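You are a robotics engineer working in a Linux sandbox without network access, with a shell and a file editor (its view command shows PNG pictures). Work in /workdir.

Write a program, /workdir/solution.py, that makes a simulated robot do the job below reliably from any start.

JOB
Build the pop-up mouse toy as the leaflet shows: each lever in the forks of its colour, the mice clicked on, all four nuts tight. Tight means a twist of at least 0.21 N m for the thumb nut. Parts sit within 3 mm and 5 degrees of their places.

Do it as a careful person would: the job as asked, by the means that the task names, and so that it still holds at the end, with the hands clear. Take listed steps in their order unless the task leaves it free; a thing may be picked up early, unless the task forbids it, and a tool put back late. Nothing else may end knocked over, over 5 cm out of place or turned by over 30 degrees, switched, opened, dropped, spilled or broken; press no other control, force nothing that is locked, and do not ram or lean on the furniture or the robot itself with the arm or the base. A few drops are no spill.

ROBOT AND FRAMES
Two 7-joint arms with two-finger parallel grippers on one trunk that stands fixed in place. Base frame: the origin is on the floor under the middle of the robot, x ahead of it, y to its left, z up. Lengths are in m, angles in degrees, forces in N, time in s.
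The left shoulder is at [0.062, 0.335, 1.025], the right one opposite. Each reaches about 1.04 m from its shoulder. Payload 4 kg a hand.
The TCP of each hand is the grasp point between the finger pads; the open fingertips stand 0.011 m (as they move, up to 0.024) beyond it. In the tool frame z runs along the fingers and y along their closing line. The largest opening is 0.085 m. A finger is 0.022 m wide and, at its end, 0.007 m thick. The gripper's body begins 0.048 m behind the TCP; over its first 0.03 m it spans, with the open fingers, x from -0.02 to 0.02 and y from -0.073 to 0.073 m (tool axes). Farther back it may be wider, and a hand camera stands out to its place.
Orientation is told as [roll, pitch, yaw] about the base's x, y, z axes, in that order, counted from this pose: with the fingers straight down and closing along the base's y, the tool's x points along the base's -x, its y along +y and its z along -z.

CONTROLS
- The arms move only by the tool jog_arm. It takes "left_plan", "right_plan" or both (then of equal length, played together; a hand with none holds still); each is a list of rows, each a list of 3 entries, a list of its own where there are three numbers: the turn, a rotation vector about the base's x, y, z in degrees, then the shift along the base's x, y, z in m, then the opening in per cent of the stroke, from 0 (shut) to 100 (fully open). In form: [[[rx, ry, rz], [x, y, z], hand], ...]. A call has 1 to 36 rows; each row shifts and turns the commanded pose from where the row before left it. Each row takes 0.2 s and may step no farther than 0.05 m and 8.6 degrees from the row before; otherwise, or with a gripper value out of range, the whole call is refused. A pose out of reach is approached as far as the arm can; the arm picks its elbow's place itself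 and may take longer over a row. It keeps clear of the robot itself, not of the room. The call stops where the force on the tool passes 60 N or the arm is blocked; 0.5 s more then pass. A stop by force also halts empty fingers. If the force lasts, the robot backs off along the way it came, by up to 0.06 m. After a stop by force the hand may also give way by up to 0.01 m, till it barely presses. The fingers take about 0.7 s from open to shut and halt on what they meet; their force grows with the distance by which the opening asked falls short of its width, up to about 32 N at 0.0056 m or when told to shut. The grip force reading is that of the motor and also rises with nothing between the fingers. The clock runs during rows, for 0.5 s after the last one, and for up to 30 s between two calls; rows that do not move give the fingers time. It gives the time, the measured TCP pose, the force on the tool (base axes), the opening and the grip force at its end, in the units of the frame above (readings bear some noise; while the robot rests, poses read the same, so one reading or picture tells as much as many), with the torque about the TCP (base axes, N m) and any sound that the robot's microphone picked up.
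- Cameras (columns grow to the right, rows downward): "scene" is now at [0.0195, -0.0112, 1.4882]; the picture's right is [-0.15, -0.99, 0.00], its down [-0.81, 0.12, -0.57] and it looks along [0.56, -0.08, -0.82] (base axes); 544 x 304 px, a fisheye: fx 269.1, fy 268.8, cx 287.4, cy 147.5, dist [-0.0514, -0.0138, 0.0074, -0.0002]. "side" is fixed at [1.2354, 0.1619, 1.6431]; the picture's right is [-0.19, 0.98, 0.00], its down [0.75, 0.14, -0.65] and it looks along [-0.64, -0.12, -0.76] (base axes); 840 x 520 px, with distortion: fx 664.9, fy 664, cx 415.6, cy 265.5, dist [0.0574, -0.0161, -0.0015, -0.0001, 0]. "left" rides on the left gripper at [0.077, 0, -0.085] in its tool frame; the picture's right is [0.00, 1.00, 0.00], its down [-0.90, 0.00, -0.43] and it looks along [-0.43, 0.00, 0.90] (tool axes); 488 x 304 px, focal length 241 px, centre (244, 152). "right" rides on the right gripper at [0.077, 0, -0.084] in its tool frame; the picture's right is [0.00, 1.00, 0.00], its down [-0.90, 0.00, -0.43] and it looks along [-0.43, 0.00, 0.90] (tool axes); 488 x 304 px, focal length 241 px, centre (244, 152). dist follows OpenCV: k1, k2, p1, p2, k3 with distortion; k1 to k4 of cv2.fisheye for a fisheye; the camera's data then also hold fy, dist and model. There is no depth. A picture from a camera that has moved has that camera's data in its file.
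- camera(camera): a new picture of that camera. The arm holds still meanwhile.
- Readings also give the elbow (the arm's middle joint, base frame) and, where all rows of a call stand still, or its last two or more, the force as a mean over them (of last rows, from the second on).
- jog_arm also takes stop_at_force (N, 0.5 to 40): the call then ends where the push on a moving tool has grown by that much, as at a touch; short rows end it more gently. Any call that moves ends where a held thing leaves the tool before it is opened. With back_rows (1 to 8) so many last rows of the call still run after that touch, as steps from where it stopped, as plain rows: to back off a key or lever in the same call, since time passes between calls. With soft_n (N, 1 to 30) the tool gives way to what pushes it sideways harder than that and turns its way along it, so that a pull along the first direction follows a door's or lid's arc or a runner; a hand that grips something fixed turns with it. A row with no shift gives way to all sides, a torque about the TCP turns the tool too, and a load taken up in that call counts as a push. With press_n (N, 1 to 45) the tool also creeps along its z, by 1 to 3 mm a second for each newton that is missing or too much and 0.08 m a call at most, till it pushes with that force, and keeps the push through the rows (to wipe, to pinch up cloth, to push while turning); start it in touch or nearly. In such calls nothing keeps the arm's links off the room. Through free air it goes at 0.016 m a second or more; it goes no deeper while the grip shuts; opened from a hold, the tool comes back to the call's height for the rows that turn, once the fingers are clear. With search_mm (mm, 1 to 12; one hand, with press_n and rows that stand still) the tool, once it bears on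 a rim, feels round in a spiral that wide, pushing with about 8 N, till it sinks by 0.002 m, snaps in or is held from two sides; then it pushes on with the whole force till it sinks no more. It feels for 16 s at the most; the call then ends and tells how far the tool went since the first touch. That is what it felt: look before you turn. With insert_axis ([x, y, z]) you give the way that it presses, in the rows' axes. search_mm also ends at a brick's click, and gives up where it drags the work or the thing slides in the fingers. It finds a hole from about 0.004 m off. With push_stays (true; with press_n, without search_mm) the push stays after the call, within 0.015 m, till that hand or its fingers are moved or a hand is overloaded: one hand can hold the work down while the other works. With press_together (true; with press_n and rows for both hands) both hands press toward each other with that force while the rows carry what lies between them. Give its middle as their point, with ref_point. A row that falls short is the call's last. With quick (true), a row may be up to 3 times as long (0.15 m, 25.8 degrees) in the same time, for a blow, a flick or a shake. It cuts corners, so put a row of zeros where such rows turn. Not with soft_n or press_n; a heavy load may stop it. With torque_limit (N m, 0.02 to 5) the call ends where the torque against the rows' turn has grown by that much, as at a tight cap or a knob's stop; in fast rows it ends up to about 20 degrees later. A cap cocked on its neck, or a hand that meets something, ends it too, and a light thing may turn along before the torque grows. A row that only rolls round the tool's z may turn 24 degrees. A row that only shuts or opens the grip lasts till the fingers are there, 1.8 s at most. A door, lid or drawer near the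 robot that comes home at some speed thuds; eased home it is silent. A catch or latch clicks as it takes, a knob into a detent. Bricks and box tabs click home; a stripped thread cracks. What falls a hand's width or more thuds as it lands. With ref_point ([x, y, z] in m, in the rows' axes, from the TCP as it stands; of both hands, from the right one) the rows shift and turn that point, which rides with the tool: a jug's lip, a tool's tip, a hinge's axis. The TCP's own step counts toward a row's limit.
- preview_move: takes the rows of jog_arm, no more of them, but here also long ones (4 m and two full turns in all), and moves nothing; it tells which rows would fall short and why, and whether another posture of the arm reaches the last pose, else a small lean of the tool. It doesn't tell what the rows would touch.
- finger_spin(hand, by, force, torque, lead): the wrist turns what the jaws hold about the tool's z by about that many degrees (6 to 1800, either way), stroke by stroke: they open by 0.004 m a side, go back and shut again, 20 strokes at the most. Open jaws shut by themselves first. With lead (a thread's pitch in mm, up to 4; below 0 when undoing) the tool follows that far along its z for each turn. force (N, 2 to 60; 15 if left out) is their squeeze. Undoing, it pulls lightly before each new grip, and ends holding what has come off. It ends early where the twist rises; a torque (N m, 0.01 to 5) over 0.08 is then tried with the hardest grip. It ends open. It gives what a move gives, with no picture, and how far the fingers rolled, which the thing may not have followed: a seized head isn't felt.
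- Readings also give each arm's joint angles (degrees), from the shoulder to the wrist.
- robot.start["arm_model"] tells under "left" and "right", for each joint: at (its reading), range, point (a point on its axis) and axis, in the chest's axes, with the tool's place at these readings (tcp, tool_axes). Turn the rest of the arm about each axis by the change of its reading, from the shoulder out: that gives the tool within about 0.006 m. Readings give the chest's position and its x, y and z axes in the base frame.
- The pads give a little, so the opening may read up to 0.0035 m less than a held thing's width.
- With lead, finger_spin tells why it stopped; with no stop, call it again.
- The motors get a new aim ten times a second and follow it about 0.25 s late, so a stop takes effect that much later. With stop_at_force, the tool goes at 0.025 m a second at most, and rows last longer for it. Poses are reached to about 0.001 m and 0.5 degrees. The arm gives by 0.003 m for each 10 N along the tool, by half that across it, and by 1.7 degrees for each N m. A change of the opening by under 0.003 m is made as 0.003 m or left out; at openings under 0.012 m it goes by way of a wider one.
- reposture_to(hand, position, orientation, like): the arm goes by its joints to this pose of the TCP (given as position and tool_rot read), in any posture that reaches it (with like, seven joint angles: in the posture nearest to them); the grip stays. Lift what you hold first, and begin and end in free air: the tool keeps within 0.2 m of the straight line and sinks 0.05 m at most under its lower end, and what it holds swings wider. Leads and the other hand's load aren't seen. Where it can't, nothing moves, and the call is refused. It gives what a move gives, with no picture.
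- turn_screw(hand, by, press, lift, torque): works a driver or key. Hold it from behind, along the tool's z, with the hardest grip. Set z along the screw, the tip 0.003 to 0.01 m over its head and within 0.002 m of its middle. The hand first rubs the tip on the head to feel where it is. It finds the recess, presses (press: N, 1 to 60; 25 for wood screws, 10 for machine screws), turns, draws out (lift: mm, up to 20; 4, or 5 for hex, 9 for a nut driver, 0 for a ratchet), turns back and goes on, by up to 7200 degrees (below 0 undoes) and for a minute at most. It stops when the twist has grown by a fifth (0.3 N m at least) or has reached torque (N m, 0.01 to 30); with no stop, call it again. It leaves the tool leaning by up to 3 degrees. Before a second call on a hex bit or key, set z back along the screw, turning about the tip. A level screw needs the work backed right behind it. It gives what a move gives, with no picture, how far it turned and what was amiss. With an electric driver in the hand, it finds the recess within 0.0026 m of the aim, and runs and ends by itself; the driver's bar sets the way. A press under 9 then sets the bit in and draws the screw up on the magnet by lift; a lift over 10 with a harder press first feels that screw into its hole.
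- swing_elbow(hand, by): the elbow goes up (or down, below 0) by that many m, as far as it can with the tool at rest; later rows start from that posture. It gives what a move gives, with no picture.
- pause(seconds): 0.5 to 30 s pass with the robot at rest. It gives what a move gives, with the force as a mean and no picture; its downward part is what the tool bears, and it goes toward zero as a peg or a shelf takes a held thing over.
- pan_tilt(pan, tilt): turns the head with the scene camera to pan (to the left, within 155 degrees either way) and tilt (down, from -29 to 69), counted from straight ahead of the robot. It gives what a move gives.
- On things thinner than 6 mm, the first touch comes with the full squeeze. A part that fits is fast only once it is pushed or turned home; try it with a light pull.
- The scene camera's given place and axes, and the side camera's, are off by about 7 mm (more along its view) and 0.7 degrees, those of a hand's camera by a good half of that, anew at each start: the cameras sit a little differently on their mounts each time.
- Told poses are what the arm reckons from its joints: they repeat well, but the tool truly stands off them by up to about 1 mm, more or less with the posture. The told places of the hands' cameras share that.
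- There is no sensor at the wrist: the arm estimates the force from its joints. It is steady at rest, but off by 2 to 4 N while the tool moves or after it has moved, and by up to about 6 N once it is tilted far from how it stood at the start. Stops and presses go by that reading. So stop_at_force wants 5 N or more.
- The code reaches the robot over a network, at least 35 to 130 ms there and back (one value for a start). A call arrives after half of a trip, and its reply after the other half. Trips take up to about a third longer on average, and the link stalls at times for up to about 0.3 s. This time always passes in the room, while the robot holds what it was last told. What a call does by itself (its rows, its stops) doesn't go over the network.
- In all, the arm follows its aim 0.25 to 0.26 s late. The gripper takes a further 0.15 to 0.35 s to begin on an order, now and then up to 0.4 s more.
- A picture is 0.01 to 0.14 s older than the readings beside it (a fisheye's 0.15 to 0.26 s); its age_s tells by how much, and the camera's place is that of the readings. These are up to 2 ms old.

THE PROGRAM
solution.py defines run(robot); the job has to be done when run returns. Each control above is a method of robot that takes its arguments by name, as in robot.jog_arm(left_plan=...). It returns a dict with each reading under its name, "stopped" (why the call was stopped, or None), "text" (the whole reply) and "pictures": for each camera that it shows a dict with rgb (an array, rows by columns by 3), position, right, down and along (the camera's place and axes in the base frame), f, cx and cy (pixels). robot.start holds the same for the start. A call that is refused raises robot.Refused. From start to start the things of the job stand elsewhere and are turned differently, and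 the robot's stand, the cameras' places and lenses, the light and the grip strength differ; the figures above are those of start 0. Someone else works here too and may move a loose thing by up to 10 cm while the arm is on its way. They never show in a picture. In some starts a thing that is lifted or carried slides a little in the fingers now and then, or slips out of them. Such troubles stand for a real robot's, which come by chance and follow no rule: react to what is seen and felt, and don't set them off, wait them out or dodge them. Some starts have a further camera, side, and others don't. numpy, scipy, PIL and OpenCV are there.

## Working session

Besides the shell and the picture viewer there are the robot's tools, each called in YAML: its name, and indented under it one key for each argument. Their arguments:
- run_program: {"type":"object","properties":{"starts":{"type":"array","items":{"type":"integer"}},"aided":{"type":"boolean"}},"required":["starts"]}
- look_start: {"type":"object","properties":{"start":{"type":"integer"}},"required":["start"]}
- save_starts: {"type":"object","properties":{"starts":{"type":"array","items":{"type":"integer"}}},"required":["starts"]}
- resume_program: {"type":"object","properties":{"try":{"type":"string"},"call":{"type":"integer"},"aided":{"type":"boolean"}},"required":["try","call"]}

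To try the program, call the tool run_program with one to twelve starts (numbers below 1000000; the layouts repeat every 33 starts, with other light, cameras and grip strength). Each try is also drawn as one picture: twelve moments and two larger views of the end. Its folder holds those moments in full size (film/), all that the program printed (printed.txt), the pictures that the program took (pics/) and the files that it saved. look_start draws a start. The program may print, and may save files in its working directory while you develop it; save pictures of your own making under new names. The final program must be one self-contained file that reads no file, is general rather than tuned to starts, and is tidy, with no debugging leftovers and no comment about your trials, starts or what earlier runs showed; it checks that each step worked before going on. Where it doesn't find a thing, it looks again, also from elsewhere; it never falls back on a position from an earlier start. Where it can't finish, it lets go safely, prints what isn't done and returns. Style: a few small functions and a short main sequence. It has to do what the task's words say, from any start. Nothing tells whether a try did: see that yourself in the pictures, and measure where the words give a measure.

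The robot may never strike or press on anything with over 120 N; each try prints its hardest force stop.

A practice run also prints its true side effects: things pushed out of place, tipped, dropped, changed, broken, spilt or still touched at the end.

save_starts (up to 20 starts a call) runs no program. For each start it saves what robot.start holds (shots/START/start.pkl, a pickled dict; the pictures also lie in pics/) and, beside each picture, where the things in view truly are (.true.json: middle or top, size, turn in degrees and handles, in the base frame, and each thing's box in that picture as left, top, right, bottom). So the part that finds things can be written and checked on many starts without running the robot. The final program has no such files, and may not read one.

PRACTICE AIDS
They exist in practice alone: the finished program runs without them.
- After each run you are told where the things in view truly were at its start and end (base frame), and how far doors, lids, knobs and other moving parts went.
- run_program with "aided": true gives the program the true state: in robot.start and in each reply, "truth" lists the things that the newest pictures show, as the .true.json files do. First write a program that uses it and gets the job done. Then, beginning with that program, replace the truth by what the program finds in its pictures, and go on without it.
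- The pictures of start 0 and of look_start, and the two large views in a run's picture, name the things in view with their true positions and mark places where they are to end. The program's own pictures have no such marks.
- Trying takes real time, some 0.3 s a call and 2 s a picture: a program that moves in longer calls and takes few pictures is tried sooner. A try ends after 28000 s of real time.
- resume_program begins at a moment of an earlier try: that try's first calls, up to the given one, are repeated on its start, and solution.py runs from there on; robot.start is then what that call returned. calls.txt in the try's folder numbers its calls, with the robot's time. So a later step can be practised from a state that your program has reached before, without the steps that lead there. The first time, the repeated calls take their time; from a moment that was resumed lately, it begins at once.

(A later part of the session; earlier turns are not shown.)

```bash
cd /workdir; wc -l src/*.py; cat src/g_job.py
```

```text
  172 src/a_geom.py
  242 src/b_parts.py
  179 src/c_vision.py
  198 src/d_find.py
  197 src/e_arm.py
  292 src/f_bench.py
  460 src/g_job.py
 1740 total


# ---------------------------------------------------------------- looking closely
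def levelled(T):
    return pose(T[:3, 3], z=heading(T[:3, 0]))


def see_base(bench, view):
    """Finds the base anew in a close view."""
    guess = levelled(bench.base.pose)
    guess[2, 3] = TABLE
    guesses = [turned(guess, UP * turn, view.tool[:3, 3]) for turn in (0, -2.5, 2.5)]
    for kind in bench.guises:
        others = [t for t in bench.screens(bench.base, view) if kind is BASE or t.kind is not BOARD]
        seen = settle(kind, guesses, [view], others, play=2, lift=0.4)
        if likely(seen):
            return bench.set_base(seen.pose)
    raise Mishap("the base has moved")


def see_stud(bench, arm, seat, view):
    """Places the base by the tip of one stud, since the board has play on them."""
    guess = bench.base.pose @ pose(seat.pose[:3, 3] * [1, 1, 0])
    seen = fit(STUD_TIP, guess, [view], (0.7, 0.7, 0.02, 0.02, 0.02, 0.02), [arm.held], (2, 1.5, 1.2))
    bench.set_base(shifted(bench.base.pose, (seen - guess)[:3, 3]))


def see_loose(bench, part, view):
    """A part as a close view shows it, set flat on its floor if it is near that."""
    kind, others = part.kind, bench.screens(part, view)
    floor, bottom = bench.floor(part.middle), part.cloud[:, 2].min()
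    ground = np.r_[part.middle[:2], floor if bottom < floor + 7 * MM else bottom]
    guess = levelled(part.pose) if kind is SPACER and part.tilt < 25 else part.pose
    guesses = [[guess]] + [[kind.resting(T, ground) for T in turns] for turns in POSTURES.get(kind, ())]
    seen = max((settle(kind, poses, [view], others, lift=1) for poses in guesses),
               key=lambda thing: thing.score - (kind is MOUSE) * thing.tilt / 1800)
    level = seen.tilt < 9 and kind not in LEVERS
    flat = kind.resting(levelled(seen.pose) if level else seen.pose, np.r_[seen.middle[:2], bench.floor(seen.middle)])
    drop, sight = (moved(flat, kind.shape.middle) - seen.middle)[2], seen.middle - view.eye
    if drop < -5 * MM:
        return seen
    flat = fit(kind.shape, shifted(flat, sight * [1, 1, 0] * drop / sight[2]), [view], (3, 3, 0.1, 0.3, 0.3, 5), others, (2, 1.5, 1.2))
    return Thing(kind, flat, seen.score)


def see_fitted(bench, part, seat, view):
    """A part on its seat: quite home, unless a higher or crooked pose fits the view clearly better."""
    see_base(bench, view)
    kind, home, others = part.kind, nearest(seat_poses(bench, seat), part.pose), bench.screens(part, view)
    snug = settle(kind, [home], [view], others, play=0.8, lift=0.05, tilt=1.5 if kind is MOUSE else 0.3)
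    guesses = [shifted(home, UP * k * seat.entry) for k in (0, 0.5, 1)]
    proud = settle(kind, guesses, [view], others, play=1.2, lift=1.5, tilt=4 if kind in LEVERS else 1)
    return snug if snug.score > proud.score - 0.05 else proud


def see_part(bench, part, view):
    seat = seat_of(bench, part)
    seen = see_fitted(bench, part, seat, view) if seat else see_loose(bench, part, view)
    if not likely(seen):
        part.fast = False
        bench.mirages += [] if seat else [part.middle]
        raise Mishap(f"the {part.kind.name} is not where it was")
    part.pose = seen.pose


def see_around(bench, part, view):
    """Places what lies beside a part by the same view, since the grip depends on the gaps between them."""
    for thing in bench.trays + bench.loose:
        if thing is not part and thing.distance(part.cloud).min() < 0.025 and not seat_of(bench, thing):
            seen = settle(thing.kind, [thing.pose], [view], bench.screens(thing, view), lift=1, tilt=0.2)
            if seen.score > 0.62 and thing.distance(seen.cloud).max() < 0.008:
                thing.pose = seen.pose


def see_held(arm, view):
    """Measures how the part sits in the fingers: as it was gripped, unless another pose fits the view clearly better."""
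    def seen(T, pitch):
        T = fit(part.shape, T, [view], (1, 0.5, 1, pitch / 2, pitch, 4 if part.kind is MOUSE else 0.7), about=about, axes=tool[:3, :3])
        return Thing(part.kind, T, likeness(part.shape, T, [view])[0])

    part, tool = arm.held, arm.tool
    about = moved(tool, mm(0, 0, 18))
    spins = (0, -10, 10, -20, 20, -30, 30) if part.kind is MOUSE else (0,)
    starts = [shifted(turned(part.pose @ pose(z=spin), tool[:3, 1] * pitch, about), -UP * sag * MM)
              for sag, pitch, spin in product((0, 3, 6), (0, -6, 6), spins)]
    kept, slid = seen(part.pose, 0.4), max((seen(T, 1.5) for T in starts), key=lambda thing: thing.score)
    doubt = 0.03 + 3 * norm(slid.middle - kept.middle)
    held = kept if kept.score > slid.score - doubt else slid
    if held.score < (0.47 if part.kind is NUT else 0.38):
        raise Mishap(f"the {part.kind.name} sits askew in the fingers")
    part.pose, arm.hold = held.pose, inv(held.pose) @ tool


def see_mounted(bench, part, seat, view):
    """Measures how a part lies in the play of its seat."""
    local = inv(bench.base.pose) @ part.pose
    guess = bench.base.pose @ pose(np.r_[local[:2, 3], seat.pose[2, 3]], z=heading(local[:3, 0]))
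    part.pose = fit(part.shape, guess, [view], (1, 1, 0.02, 0.02, 0.02, 2), bench.screens(part, view), (2, 1.5, 1.2), axes=guess[:3, :3])


# ---------------------------------------------------------------- taking and setting down
def perch(bench, arm, T):
    """A pose over T from which the open hand can look without touching anything."""
    obstacles = bench.obstacles()
    for height in np.arange(0.05, 0.15, 0.01):
        P = arm.raised(T, height)
        if bench.clearance(P, 85, obstacles) > 0.012 - 1e-6 or height > 0.135:
            return P


def elbow_room(bench, part, T, width):
    """The opening with which the fingers pass a part and keep off its neighbours."""
    obstacles = bench.obstacles(part)
    room = min(bench.clearance(T, width + 6, obstacles), 3 * MM) - 0.3 * MM
    openings = range(width + 6, width + (7 if part is bench.base else 15), 2)
    return max(opening for opening in openings if bench.clearance(T, opening, obstacles) > room)


def approach(bench, part, *wishes):
    """Looks at a part from over the place of the grip, until the planned move holds good."""
    move = bench.plan(part, *wishes)
    for looks in range(4):
        arm, aimed = move.arm, move.pick
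        bench.use(arm)
        arm.opening = 85
        bench.shunned.append(aimed)
        arm.travel(perch(bench, arm, aimed))
        bench.shunned.pop()
        if looks < 3:
            view = arm.look()
            if view.bare(part.cloud, bench.screens(part, view)).mean() > 0.3:
                see_part(bench, part, view)
            see_around(bench, part, view)
            move = bench.plan(part, *wishes)
        if move.arm is arm and norm((move.pick - aimed)[:3, 3]) < 0.025 and norm(turn_between(aimed, move.pick)) < 35:
            return move


def descend(bench, arm, part, T, opening):
    """Brings the fingers down beside a part."""
    bench.shunned.append(T)
    arm.opening = opening
    arm.move(arm.raised(T, max((arm.aim - T)[2, 3], 0.03)), rest=3)
    arm.move(shifted(T, 0.025 * unit(UP - T[2, 1] * T[:3, 1])), step=0.02)
    if arm.move(T, step=0.004, stop_at_force=7):
        if arm.over(T) > 3 * MM:
            raise Mishap(f"the fingers met something beside the {part.kind.name}")
        arm.rise(1.5 * MM)


def grip(bench, arm, part, T, width):
    arm.width = width
    descend(bench, arm, part, T, elbow_room(bench, part, T, width))
    arm.set_opening(0)
    if not -5 < arm.gap - width < 3.5:
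        raise Mishap(f"the fingers missed the {part.kind.name}")
    bench.shunned.pop()


def nudge(bench, arm, part, move):
    descend(bench, arm, part, move.pick, 0)
    arm.move(move.put, step=0.003, stop_at_force=7)
    arm.move(shifted(arm.aim, 3 * MM * unit((move.pick - move.put)[:3, 3])))
    arm.rise(0.035)
    part.pose = move.target


def carry(bench, arm, T):
    """Carries the held part low over the table, so that it does not bounce away if it slips out."""
    arm.travel(T, bench.relief(arm.held))
    if arm.gap < arm.width - 6:
        raise Mishap(f"the {arm.held.kind.name} slipped out")


def let_go(bench, arm):
    part, arm.held = arm.held, None
    arm.set_opening(elbow_room(bench, part, arm.tool, arm.width))
    back = arm.aim @ pose(mm(0, 0, -12))
    arm.follow([[back], [arm.raised(back, 0.023)]], step=0.012, rest=1)


def set_down(bench, arm, target, T):
    """Sets the held part on a free spot, with the tool near T."""
    part = arm.held
    drop = arm.points(T, arm.width + 4)[:, 2].min() - bench.floor(target[:3, 3]) - 0.3 * MM
    carry(bench, arm, arm.raised(T, 0.03 - min(drop, 0)))
    if arm.move(shifted(T, -UP * drop), step=0.003, stop_at_force=6):
        arm.rise(1 * MM)
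    let_go(bench, arm)
    if angle(target[:3, 2], UP) < 20:
        part.pose = target


def fetch(bench, part, *wishes):
    """Takes a part with a hold that suits a goal; first frees it, or changes the hold on the table, if need be."""
    for _ in range(7):
        move = approach(bench, part, *wishes)
        arm = move.arm
        if not move.width:
            nudge(bench, arm, part, move)
            continue
        grip(bench, arm, part, move.pick, move.width)
        arm.held, arm.hold, arm.origin, arm.clicked = part, inv(move.held) @ move.pick, move.pick, False
        if move.final:
            return move
        set_down(bench, arm, move.target, move.put)
    raise Mishap(f"the {part.kind.name} does not come right")


def put_aside(bench, part):
    move = fetch(bench, part)
    set_down(bench, move.arm, move.target, move.put)
    if part.tilt > 20 or part.kind is BOARD:
        raise Mishap(f"the {part.kind.name} has been tipped over and is to be found anew")


# ---------------------------------------------------------------- the steps of the leaflet
TORQUE = 0.36  # N m, for the nuts
FEELERS = [moved(turn, mm(r, 0, 0)) for r, step in ((0, 360), (1.1, 60), (2.1, 30), (3.1, 30)) for turn in circle(step)]


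def nearest(poses, T):
    return min(poses, key=lambda P: norm(P - T))


def seat_poses(bench, seat):
    place = bench.seated[seat.on].pose @ inv(seat.on.pose) if seat.on in bench.seated else bench.base.pose
    return [place @ seat.pose @ turn for turn in seat.turns]


def misfit(bench, part, seat):
    """How far a part is from its seat: across and up (m), and turned (degrees)."""
    off = inv(nearest(seat_poses(bench, seat), part.pose)) @ part.pose
    lean = angle(off[:3, 2], UP)
    return norm(off[:2, 3]), off[2, 3], min(lean, 180 - lean) if seat.kind in (SPACER, NUT) else norm(turn_between(np.eye(4), off))


def seat_of(bench, part):
    """The free seat on which a part is already, if not yet home."""
    for seat in SEATS:
        if seat.kind is part.kind and seat not in bench.seated and part.tilt < 25:
            across, up, _ = misfit(bench, part, seat)
            if across < (0.015 if part.fast else 0.006) and -0.007 < up < seat.entry + 0.004:
                return seat


def make_room(bench):
    """Clears the toy's ground, and draws the base near enough for the hands to stand upright over its studs."""
    def reached(shift):
        def easy(seat, arms):
            tools = np.array([shifted(T, shift + UP * seat.entry) for T in seat_poses(bench, seat)])[:, None] @ seat.kind.tools
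            tools = tools[angle(tools[..., :3, 2], -UP) < 3]
            return min(arm.effort(tools, 0.035).min() for arm in arms) < 1.8
        return all(easy(seat, bench.arms) for seat in STEPS[4]) and easy(LID, bench.arms[1:])

    if bench.stuck % 4 == 3:
        bench.stuck, bench.slide = bench.stuck + 1, mm(40, 0, 0)
        draw_base(bench)
        raise Mishap("the toy has been pushed back to show what lies under its paddles")
    shifts = [mm(-x, 0, 0) for x in (0, *range(10, 190, 5))]
    bench.slide = next((shift for shift in shifts if reached(shift + mm(8, 0, 0) * shift.any())), shifts[-1])
    for part in sorted(bench.loose, key=lambda part: -part.middle[2]):
        near = bench.site().query(part.cloud[:, :2])[0].min() < (0.004 if part.kind in LEVERS else 0.018)
        behind = moved(inv(bench.base.pose), part.middle)[0] > 0.07 and bench.slide[0] < -0.02
        if near and not behind and part.kind is not BOARD and not seat_of(bench, part):
            put_aside(bench, part)
    if bench.slide.any():
        draw_base(bench)


def draw_base(bench):
    move = bench.plan(bench.base, [bench.base.pose], direct=True)
    arm, hold = move.arm, inv(bench.base.pose) @ move.pick
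    bench.use(arm)
    arm.opening = 85
    arm.travel(arm.aloft(move.pick))
    see_base(bench, arm.look())
    grip(bench, arm, bench.base, bench.base.pose @ hold, move.width)
    arm.move(shifted(arm.aim, bench.slide), step=0.008, rest=1, loaded=True)
    arm.move(arm.tool, rest=1, loaded=True)
    bench.set_base(levelled(arm.tool @ inv(hold)))
    arm.set_opening(move.width + 6)
    arm.move(arm.aloft(arm.aim), step=0.02)
    arm.set_opening(85)
    see_base(bench, arm.look())
    bench.slide = np.zeros(3)


def line_up(bench, arm, seat, target):
    """Brings the held part over its seat by sight; gives the tool's pose for the seated part."""
    carry(bench, arm, arm.aloft(shifted(target @ arm.hold, UP * seat.hover)))
    for _ in range(3):
        view = arm.look()
        see_held(arm, view)
        see_base(bench, view)
        if seat.on:
            see_mounted(bench, bench.seated[seat.on], seat.on, view)
        if seat.kind is NUT:
            see_stud(bench, arm, seat, view)
        T = nearest(seat_poses(bench, seat), target) @ arm.hold
        hover = shifted(T, UP * seat.hover)
        if norm((hover - arm.tool)[:3, 3]) < 0.012:
            break
        if arm.move(hover, step=0.02, rest=1):
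            raise Mishap(f"the {seat.name} was lost over its seat")
    return T


def lower(arm, seat, T):
    """Lowers the held part into its seat; where it catches at the mouth, feels round for the way in."""
    def deep(k):
        """The heights felt at the mouth show how much lower the part hangs than it seemed."""
        return heights[k] < seat.bite + min(sorted([seat.entry] * 2 + list(heights.values()))[-2] - seat.entry, 2.5 * MM)

    heights = {}
    for _ in FEELERS:
        k = next(filter(deep, heights), len(heights))
        above = shifted(T, FEELERS[k] + UP * (seat.entry + 4.5 * MM))
        arm.move(above, step=0.01, rest=1)
        if norm((arm.tool - above)[:3, 3]) > 3 * MM:
            raise Mishap(f"the arm cannot hold the {seat.name} over its seat")
        arm.move(shifted(T, FEELERS[k] + UP * max(seat.entry - 0.02, -2 * MM)), step=0.0015, stop_at_force=6)
        if arm.gap < arm.width - 6:
            raise Mishap(f"the {seat.name} slipped out")
        heights[k] = arm.over(T)
        if deep(k):
            return shifted(T, FEELERS[k])
    raise Mishap(f"the {seat.name} does not go in")


def slide_home(bench, arm, seat, T):
    """Slides a part down its seat; where it sticks, a little aside and harder."""
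    for force, offset, turn in zip(range(7, 22), FEELERS, cycle((0, 0.3, -0.3, 0))):
        if arm.over(T) > 2 * MM:
            aside = shifted(turned(T, UP * turn, T[:3, 3]), 0.7 * offset)
            arm.move(shifted(aside, UP * (arm.over(T) + MM)))
            arm.move(shifted(aside, -UP * MM), step=0.003, stop_at_force=force)
    arm.move(arm.tool, loaded=True)
    if arm.over(T) > 6.5 * MM:
        raise Mishap(f"the {seat.name} does not go home")
    let_go(bench, arm)


def click_home(bench, arm, seat, T):
    """Pushes a mouse on until it clicks; what the grip cannot push, the shut fingertips do."""
    part, arm.origin = arm.held, None
    arm.move(shifted(T, UP * arm.over(T)), step=0.002, rest=1)
    if not part.fast:
        arm.press(T, 35, 3 * MM)
    nose = moved(T @ inv(arm.hold), mm(0, 0, 27.5))
    let_go(bench, arm)
    if not part.fast and not arm.clicked:
        T = shifted(T, nose - moved(T, mm(0, 0, fingertip(0))))
        arm.set_opening(0)
        arm.move(shifted(T, UP * 0.012), step=0.01, rest=1)
        arm.press(T, 47, 4 * MM)
        part.fast = abs(arm.over(T)) < 2.5 * MM
        arm.rise(3 * MM)
        arm.set_opening(30)
        arm.rise(0.01)
    part.fast |= arm.clicked


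def screw_home(bench, arm, seat, T):
    """Spins a nut down until it is tight on the board; one that jams higher up is first undone. The strokes may drag the base."""
    def spin(by, **limit):
        stopped = arm.call("finger_spin", hand=arm.side, by=by, lead=1.25 * np.sign(by), **limit)
        arm.aim = arm.tool
        return stopped or ""

    part, start, jammed, arm.origin = arm.held, arm.tool, arm.held.fast, None
    for _ in range(7):
        if jammed:
            spin(-540)
        stopped = spin(1800, torque=TORQUE)
        jammed = "torque" in stopped and min(arm.over(T), arm.over(start) + 9 * MM) > 4.5 * MM
        if stopped and not jammed:
            break
        if arm.over(T) < 2 * MM:
            arm.rise(2 * MM - arm.over(T))
    part.fast, arm.held = "torque" in stopped and not jammed, None
    bench.set_base(shifted(bench.base.pose, (arm.tool - start)[:3, 3] * [1, 1, 0]))
    arm.set_opening(arm.width + 12)
    arm.rise(0.035)


def inspect(bench, arm, part, seat):
    """Looks at a part that was just fitted; tells whether it sits as it should."""
    part.pose = nearest(seat_poses(bench, seat), part.pose)
    arm.opening = 85
    arm.move(perch(bench, arm, shifted(arm.aim, -UP * 0.035)), rest=3)
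    see_part(bench, part, arm.look())
    across, up, turn = misfit(bench, part, seat)
    return max(across, up) < 3 * MM and turn < 3.5 and (part.fast or part.kind not in (MOUSE, NUT))


def build(bench, seat, finish):
    """Brings a part of the right kind to a seat and fits it there."""
    parts = [part for part in bench.loose if part.kind is seat.kind]
    if not parts:
        bench.stuck += 1
        raise Mishap(f"no {seat.kind.name} is to be seen")
    part = min(parts, key=lambda part: norm(part.middle - moved(bench.base.pose, seat.pose[:3, 3])))
    if upset(part):
        put_aside(bench, part)
    for _ in range(3):
        goals = seat_poses(bench, seat)
        mending = part.kind in (MOUSE, SPACER, NUT) and seat_of(bench, part) is seat
        if mending:
            part.pose = shifted(levelled(part.pose), UP * max(-misfit(bench, part, seat)[1], 0))
        move = fetch(bench, part, [nearest(goals, part.pose)] if mending else goals, seat.lean, mending)
        arm, T = move.arm, move.put
        if mending:
            arm.origin = None
        else:
            bench.shunned.append(T)
            T = lower(arm, seat, line_up(bench, arm, seat, move.target))
            bench.shunned.pop()
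        finish(bench, arm, seat, T)
        if inspect(bench, arm, part, seat):
            bench.loose.remove(part)
            bench.seated[seat], bench.stuck = part, 0
            return
    raise Mishap(f"the {seat.name} does not sit right")


def assemble(bench):
    make_room(bench)
    for step, finish in zip(STEPS, (slide_home, click_home, slide_home, slide_home, screw_home)):
        for seat in step:
            if seat not in bench.seated:
                build(bench, seat, finish)


def clear_hands(bench):
    """Puts back what a hand still carries, and takes both hands home."""
    for arm in sorted(bench.arms, key=lambda arm: -norm(arm.aim - arm.home)):
        origin, arm.origin = arm.origin, None
        if arm.held and origin is not None and arm.gap > arm.width - 6:
            with suppress(Mishap):
                set_down(bench, arm, origin @ inv(arm.hold), origin)
        if arm.held:
            bench.losses[arm.held.kind], arm.held = arm.held.middle, None
        arm.set_opening(max(arm.opening, arm.gap + 6))
        arm.straighten()


def run(robot):
    bench, setbacks = Bench(robot), Counter()
    while len(bench.seated) < len(SEATS) and setbacks[len(bench.seated)] < 10:
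        try:
            clear_hands(bench)
            bench.survey()
            assemble(bench)
        except (Mishap, robot.Refused, ValueError) as trouble:
            setbacks[len(bench.seated)] += 1
            print(f"Looking over the table again: {trouble}.")
    clear_hands(bench)
    undone = [seat.name for seat in SEATS if seat not in bench.seated]
    print("Not fitted: " + ", ".join(undone) if undone else "The toy is built.")
```

```bash
cd /workdir; cat src/f_bench.py
```

```text
# ---------------------------------------------------------------- the bench: what is where, and how to get at it
class Bench:
    def __init__(self, robot):
        self.arms = [Arm(robot, "left"), Arm(robot, "right")]
        self.base, self.trays, self.leaflet = None, [], []
        self.loose, self.seated = [], {}
        self.clutter = cKDTree(np.zeros((1, 3)))
        self.slide = np.zeros(3)  # how far the base has yet to be drawn
        self.stuck = 0  # how often the next part was not to be had; each time the fingers make do with less room
        self.shunned = []  # tool poses at which something went wrong
        self.mirages = []  # places at which a close look found nothing
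        self.losses = {}  # where a part of each kind last left the fingers
        self.viewpoints = cycle([mm(0, 0, 0), mm(-60, 50, 0), mm(-30, -50, 0), mm(-80, 0, 20)])

    @property
    def things(self):
        return [*self.leaflet, *self.trays, *filter(None, [self.base]), *self.seated.values(), *self.loose]

    @property
    def guises(self):
        """What the base may look like by now."""
        return (TOY,) if LID in self.seated else (BASE, TOY)

    def lacking(self, kind):
        return sum(seat.kind is kind for seat in SEATS) - sum(thing.kind is kind for thing in self.things)

    def screens(self, thing, *views):
        return screens([t for t in self.things if t is not thing], thing.shape, thing.pose, views)

    def use(self, arm):
        for other in self.arms:
            if other is not arm:
                other.park()
        if arm.flipped:
            arm.straighten()

    def set_base(self, T):
        for thing in [*self.seated.values(), *(t for t in self.loose if t.fast)]:
            thing.pose = T @ inv(self.base.pose) @ thing.pose
        self.base = Thing(BASE, T)

    def suspicion(self, kind, places):
        """What speaks against a find at these places: other things lie there, or a close look was in vain."""
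        cluttered = self.clutter.query(places * [1, 1, 0] + UP * (TABLE + 0.03), distance_upper_bound=0.015)[0] < 1
        in_vain = sum(norm((places - place)[..., :2], axis=-1) < 0.02 for place in self.mirages)
        return 0.1 * cluttered * (kind.shape.radius < 0.1) + 0.06 * in_vain

    def far_fetched(self, kind, places):
        """The same for a fallen part, which seldom gets far from where it was lost."""
        strayed = norm((places - self.losses.get(kind, places))[..., :2], axis=-1)
        return self.suspicion(kind, places) + np.clip(0.35 * (strayed - 0.12), 0, 0.1)

    def survey(self):
        """Looks over the whole table and finds all that is not yet built in."""
        views, shift = [], next(self.viewpoints)
        for arm in self.arms:
            self.use(arm)
            views += arm.sweep(shift)
        top, before, doubtful = Map(views, self.suspicion), self.things, []
        self.loose = [t for t in self.loose if t.fast]

        def find(kind, count, known):
            earlier = [t.pose for t in before if t.kind is (BASE if kind is TOY else kind) and t not in known]
            return top.find(kind, count, known, [top.examine(kind, [T], known) for T in earlier])

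        self.leaflet = find(LEAFLET, 1, []) or self.leaflet
        trays = find(RACK, 1, []) or self.trays[:1]
        self.trays = trays + (find(TRAY, 1, trays) or self.trays[1:])
        fitted = [t for t in self.seated.values() if t.kind is not BOARD]
        base, = next(filter(None, (find(kind, 1, self.leaflet + fitted) for kind in self.guises)), [self.base])  # a fallen board may hide it
        if not base or [tray.kind for tray in self.trays] != [RACK, TRAY]:
            self.trays = []
            raise Mishap("the base or a tray is not to be seen")
        self.set_base(base.pose)
        seat = next(seat for seat in SEATS if seat not in self.seated)
        before += [Thing(seat.kind, shifted(self.base.pose @ seat.pose, UP * k * seat.entry)) for k in (0, 0.7)]
        for kind in PARTS:
            for thing in find(kind, self.lacking(kind), self.things):
                (self.loose if clear(thing) else doubtful).append(thing)
        rest = Map(views, self.far_fetched, self.things)
        for kind in PARTS:
            self.loose += rest.find(kind, self.lacking(kind), self.things, [t for t in doubtful if t.kind is kind])
        self.clutter = cKDTree(top.clutter(self.things))
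        if any(t.kind is BOARD and not upset(t) for t in self.loose):  # then it hides none of the toy
            self.seated = {seat: part for seat, part in self.seated.items() if self.still_there(part, facing(views, part.middle))}

    def still_there(self, part, views):
        score, _ = shake(part.shape, part.pose, views, np.array([1, 1, 0.3, 0.3, 0.3, 0.5]), self.screens(part, *views))
        return score > (0.53 if part.kind is SPACER else 0.33)

    def floor(self, points):
        """The height of what lies under the points: the table, a tray, the base or the fitted board."""
        def over(slab):
            return (np.abs(moved(inv(slab.pose), points)[..., :2]) < slab.shape.hulls[0].max_bound[:2]).all(-1)

        heights = [5 * over(tray) for tray in self.trays] + [14 * over(self.base)]
        if LID in self.seated:
            heights.append(78 * over(self.seated[LID]) * (points[..., 2] > TABLE + 0.07))
        return TABLE + np.max(heights, 0) * MM

    def relief(self, load):
        """Tells at what heights a load clears the things near given points, even the loose ones that someone has moved."""
        def cells(points):
            return tuple(((points[:, :2] + 1) / (5 * MM)).astype(int).T)

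        def spread(clouds, reach):
            tops = np.full((500, 400), TABLE)
            for points in clouds:
                np.maximum.at(tops, cells(points), points[:, 2])
            return cv2.dilate(tops, cv2.getStructuringElement(cv2.MORPH_ELLIPSE, (reach // 5 * 2 + 1,) * 2))

        every, loose = ([t.cloud for t in things if t is not load] for things in (self.things, self.loose))
        heights = np.maximum(spread(every + [self.clutter.data], 25) + 0.015 + load.shape.radius / 5, spread(loose, 110) + 0.005)
        unseen = 0.07 if any(map(self.lacking, PARTS)) else 0.03
        return lambda points: heights[cells(points)].clip(TABLE + unseen, Arm.OVERHEAD)

    def obstacles(self, *without):
        return cKDTree(np.vstack([t.cloud for t in self.things if t not in without]))

    def clearance(self, T, opening, obstacles):
        """How far the hand at this pose stays from the table and the obstacles."""
        solid = hand_solid(round(opening))
        corners = moved(T, solid.corners)
        points = moved(inv(T), obstacles.data[obstacles.query_ball_point(moved(T, (0, 0, -0.07)), 0.15)])
        close = points[(np.abs(points[:, 1]) < 0.085) & (points[:, 2] < 0.035)]
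        return min((corners[:, 2] - self.floor(corners)).min() + 2 * MM, solid.distance(close).min(initial=0.02))

    def risk(self, T, opening, obstacles):
        """The cost of the hand's nearness to things at this pose."""
        room = self.clearance(T, opening, obstacles)
        if room < (1.5 - 0.8 * min(self.stuck, 5)) * MM:
            return np.inf
        shunned = sum(norm((T - S)[:3, 3]) < 0.015 and norm(turn_between(T, S)) < 25 for S in self.shunned)
        near_clutter = self.clutter.query(moved(T, hand_solid(opening).corners))[0].min() < 0.008
        return max(6 - room / MM, 0) ** 2 / 8 + 2 * shunned + 2 * near_clutter

    def site(self):
        """Points over the ground that the toy needs, on its way and at its end."""
        ground = moved(self.base.pose, box(np.linspace(-105, 69, 19), np.linspace(-120, 120, 25), [0]))
        return cKDTree(np.vstack([ground + k * self.slide for k in (0, 0.5, 1)])[:, :2])

    def outside(self, points):
        """How far the points lie outside the ground that the trays span."""
        sides = ConvexHull(np.vstack([moved(t.pose, t.shape.corners)[:, :2] for t in self.trays])).equations
        return (points[..., :2] @ sides[:, :2].T + sides[:, 2]).max(-1)

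    def stops(self, part, attitudes):
        """Free poses in which a part can be set down for a while."""
        spots = box(range(340, 1020, 4), range(-700, 700, 4), [0])
        points = self.obstacles(part).data
        busy = cKDTree(points[points[:, 2] > TABLE + 8 * MM, :2])
        room = np.min([busy.query(spots[:, :2], distance_upper_bound=0.05)[0].clip(0, 0.05), self.site().query(spots[:, :2])[0] - 0.02,
                       0.02 - self.outside(spots)], 0)
        free, poses = spots[room > 0.015], []
        for T in (part.kind.resting(turn @ A, np.zeros(3)) for A in attitudes for turn in circle(30)):
            cells = (free[:, None, :2] + moved(T, part.shape.cloud[::len(part.shape.cloud) // 40])[:, :2] - spots[0, :2]) / (4 * MM)
            least = sample(room.reshape(170, 350).astype(np.float32), cells[..., ::-1]).min(1)
            merit = np.where(least > 0.012, least.clip(0, 0.035) - 0.05 * free[:, 0], -np.inf)
            for _ in range(12):
                if np.isfinite(merit.max(initial=-np.inf)):
                    spot = free[merit.argmax()]
                    merit[norm(free - spot, axis=1) < 0.05] = -np.inf
                    poses.append(shifted(T, spot + UP * self.floor(spot)))
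        return poses

    def plan(self, part, goals=None, lean=60, direct=False):
        """The first move of the cheapest chain that takes a part to one of the goals, or else upright to any free spot."""
        if goals and upset(part):
            return self.plan(part)._replace(final=False)
        kind, obstacles = part.kind, self.obstacles(part)
        starts, upright, lying = stances(part), [], []
        if tumbled(part):
            rolls = [a for a in (roll_of(part) - 45, roll_of(part) + 45) if abs(wrap(a)) < abs(roll_of(part)) - 20]
            upright = [shifted(T, UP * 7 * MM) for T in self.stops(part, [pose(x=a) for a in rolls])]
        elif kind is BOARD:
            rack = self.trays[1].pose @ pose(mm(75, 0, 21))
            racks = [rack] if goals else [rack, rack @ pose(mm(48, 0, 0), y=45) @ pose(mm(-48, 0, 0))]  # let go aslant, it tips flat
            upright = [T @ turn for T in racks for turn in circle(180)]
        elif not direct:
            upright = self.stops(part, [pose()])
            attitudes = [pose(y=180), pose(y=85)] if part.tilt > 145 else [aim for aim, _ in starts]
            lying = self.stops(part, attitudes) if part.tilt > 45 and kind not in LEVERS else []
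        stops, ends = (upright + lying, goals) if goals else (lying, upright)
        nodes = np.array([aim for aim, _ in starts] + stops + ends)
        first, last = len(starts), len(starts) + len(stops)
        tools, rough = nodes[:, None] @ kind.tools, np.array([hold.rough for hold in kind.holds])
        cost = np.array([arm.effort(tools) for arm in self.arms]) + rough
        cost[:, angle(tools[..., :3, 2], -UP) > np.where(np.arange(len(nodes)) < last, 56, lean)[:, None]] = np.inf
        cost[:, last:, rough > 0] += np.inf if goals else 0
        cost[:, :first] += [norm((tools[:first] - arm.aim)[..., :3, :], axis=(-1, -2)) / 3 for arm in self.arms]
        cost[:, :first] += np.array([norm(turn_between(aim, part.pose)) / 20 * (kind in LEVERS) for aim, _ in starts])[:, None]
        cost += sum(2 * norm((nodes - T)[:, None, :3, 3], axis=-1) for T in (part.pose, goals[0] if goals else part.pose))
        checked = set()
        while True:
            chain = cheapest_chain(cost, first, last)
            if not chain and direct:
                raise Mishap(f"no way to grip the {kind.name}")
            if not chain:
                return self.shove(part, obstacles)
            fresh = {(node, hold) for _, start, end, hold in chain for node in (start, end)} - checked
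            if not fresh:
                arm, start, end, hold = chain[0]
                return Move(self.arms[arm], kind.holds[hold].width, tools[start, hold], starts[start][1], nodes[end], tools[end, hold], end >= last)
            for node, hold in fresh:
                cost[:, node, hold] += self.risk(tools[node, hold], kind.holds[hold].width + 6, obstacles)
            checked |= fresh

    def in_the_open(self, part, obstacles):
        """Whether some hand has room to grip a part."""
        tools = stances(part)[0][0] @ part.kind.tools
        easy = (np.min([arm.effort(tools) for arm in self.arms], 0) < 8) & (angle(tools[:, :3, 2], -UP) < 50)
        return any(self.risk(tools[k], part.kind.holds[k].width + 6, obstacles) < 1 for k in np.flatnonzero(easy))

    def shove(self, part, obstacles):
        """A push with the shut fingers that takes a hemmed-in part into the open."""
        def room(shift):
            return walls.query((cloud + shift)[:, :2])[0].min()

        def trouble(push):
            cramped = sum(max(0.005 - room(k * push), 0) for k in (0.25, 0.5, 0.75)) + max(0.016 - room(push), 0)
            return norm(push) / 6 + cramped + max(self.outside(part.middle + push), 0) / 6

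        cloud = part.cloud
        bottom, top = cloud[:, 2].min(), cloud[:, 2].max()
        walls = cKDTree(obstacles.data[obstacles.data[:, 2] > bottom + 4 * MM, :2])
        pushes = [moved(turn, mm(length, 0, 0)) for turn in circle(15) for length in (12, 18, 26, 36, 50, 65, 85)]
        for push in sorted(pushes, key=trouble):
            way, target = unit(push), shifted(part.pose, push)
            if min(room(k * push) for k in np.linspace(0.3, 1, 8)) < min(room(0), 2 * MM) or not self.in_the_open(Thing(part.kind, target), obstacles):
                continue
            behind = part.middle - way * (((part.middle - cloud) @ way).max() + 0.011)
            for z, lean, side in product(np.arange(bottom + 3 * MM, top - 5 * MM, 2 * MM)[:12], (0, 15, -15, 30, -30, 45, -45), (90, -90)):
                start = hand(np.r_[behind[:2], z], heading(way) + side, lean) @ pose(mm(0, 0, -fingertip(0)))
                path = np.linspace(start, shifted(start, push + 0.004 * way), 5)
                if all(self.risk(T, 0, obstacles) < 2 + self.stuck for T in path):
                    arm = min(self.arms, key=lambda arm: arm.effort(path, 0.05).max())
                    if arm.effort(path, 0.05).max() < 7:
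                        return Move(arm, 0, start, part.pose, target, path[-1], False)
        self.stuck += 1
        raise Mishap(f"no way to move the {part.kind.name}")


Move = namedtuple("Move", "arm width pick held target put final")


def cheapest_chain(cost, first, last, toll=5.0):
    """Moves (arm, from, to, hold) from a node before first to one from last on; cost is by arm, node and hold."""
    togo = np.where(np.arange(cost.shape[1]) < last, np.inf, 0)
    for _ in range(4):
        put = cost + togo[:, None]
        pick = cost + put.min(1)[:, None]
        togo[first:last] = pick[:, first:last].min((0, 2)) + toll
    chain, node = [], pick[:, :first].min((0, 2)).argmin()
    while node < last and np.isfinite(pick[:, node].min()):
        arm, hold = np.unravel_index(pick[:, node].argmin(), pick[:, node].shape)
        chain.append((arm, node, put[arm, :, hold].argmin(), hold))
        node = chain[-1][2]
    return chain


def roll_of(part):
    return np.degrees(np.arctan2(part.pose[2, 1], part.pose[2, 2]))


def tumbled(part):
    """Whether it is a lever on its side or back, which has to be tipped over its edge."""
    return part.kind in LEVERS and abs(roll_of(part)) > 70


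def upset(part):
    """Whether a part has to be laid out properly before it can be fitted."""
    steep = part.tilt > {MOUSE: 30, BOARD: 30, NUT: 60}.get(part.kind, 180)
    return steep or tumbled(part) or part.kind is BOARD and part.middle[2] > TABLE + 0.04


def stances(part):
    """Pairs of poses: one to aim a grip at, and the one that the part has once the fingers have shut."""
    T, kind = part.pose, part.kind
    if kind in LEVERS:
        roll = (roll_of(part) + 45) % 90 - 45 if tumbled(part) else roll_of(part)
        return [(P, P) for P in (T @ pose(x=-np.clip(roll, -most, most)) for most in ((0, 10, 20, 30) if abs(roll) > 3 else (3,)))]
    if kind is MOUSE and part.tilt > 30:
        waist = pose(moved(T, mm(0, 0, 5.5)), z=heading(T[:3, 2]), y=part.tilt)  # set down 25 degrees short of upright, it rights itself
        return [(waist @ pose(y=-25) @ pose(mm(0, 0, -10)), waist @ pose(mm(0, 0, -5.5)))]
    if kind is NUT and part.tilt > 145:
        return [(T @ turn, T @ turn) for turn in circle(45, start=22.5)]  # gripped so, it comes to stand on two lobes
    if kind in (SPACER, NUT) and part.tilt > 45:
        ends = [pose(T[:3, 3], z=heading(end), y=angle(end, UP)) for end in (T[:3, 2], -T[:3, 2])[:1 + (kind is SPACER)]]
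        return [(P @ pose(mm(0, 0, 9), y=-5) @ pose(mm(0, 0, -9)), P) for P in ends]
    return [(T, T)]
```

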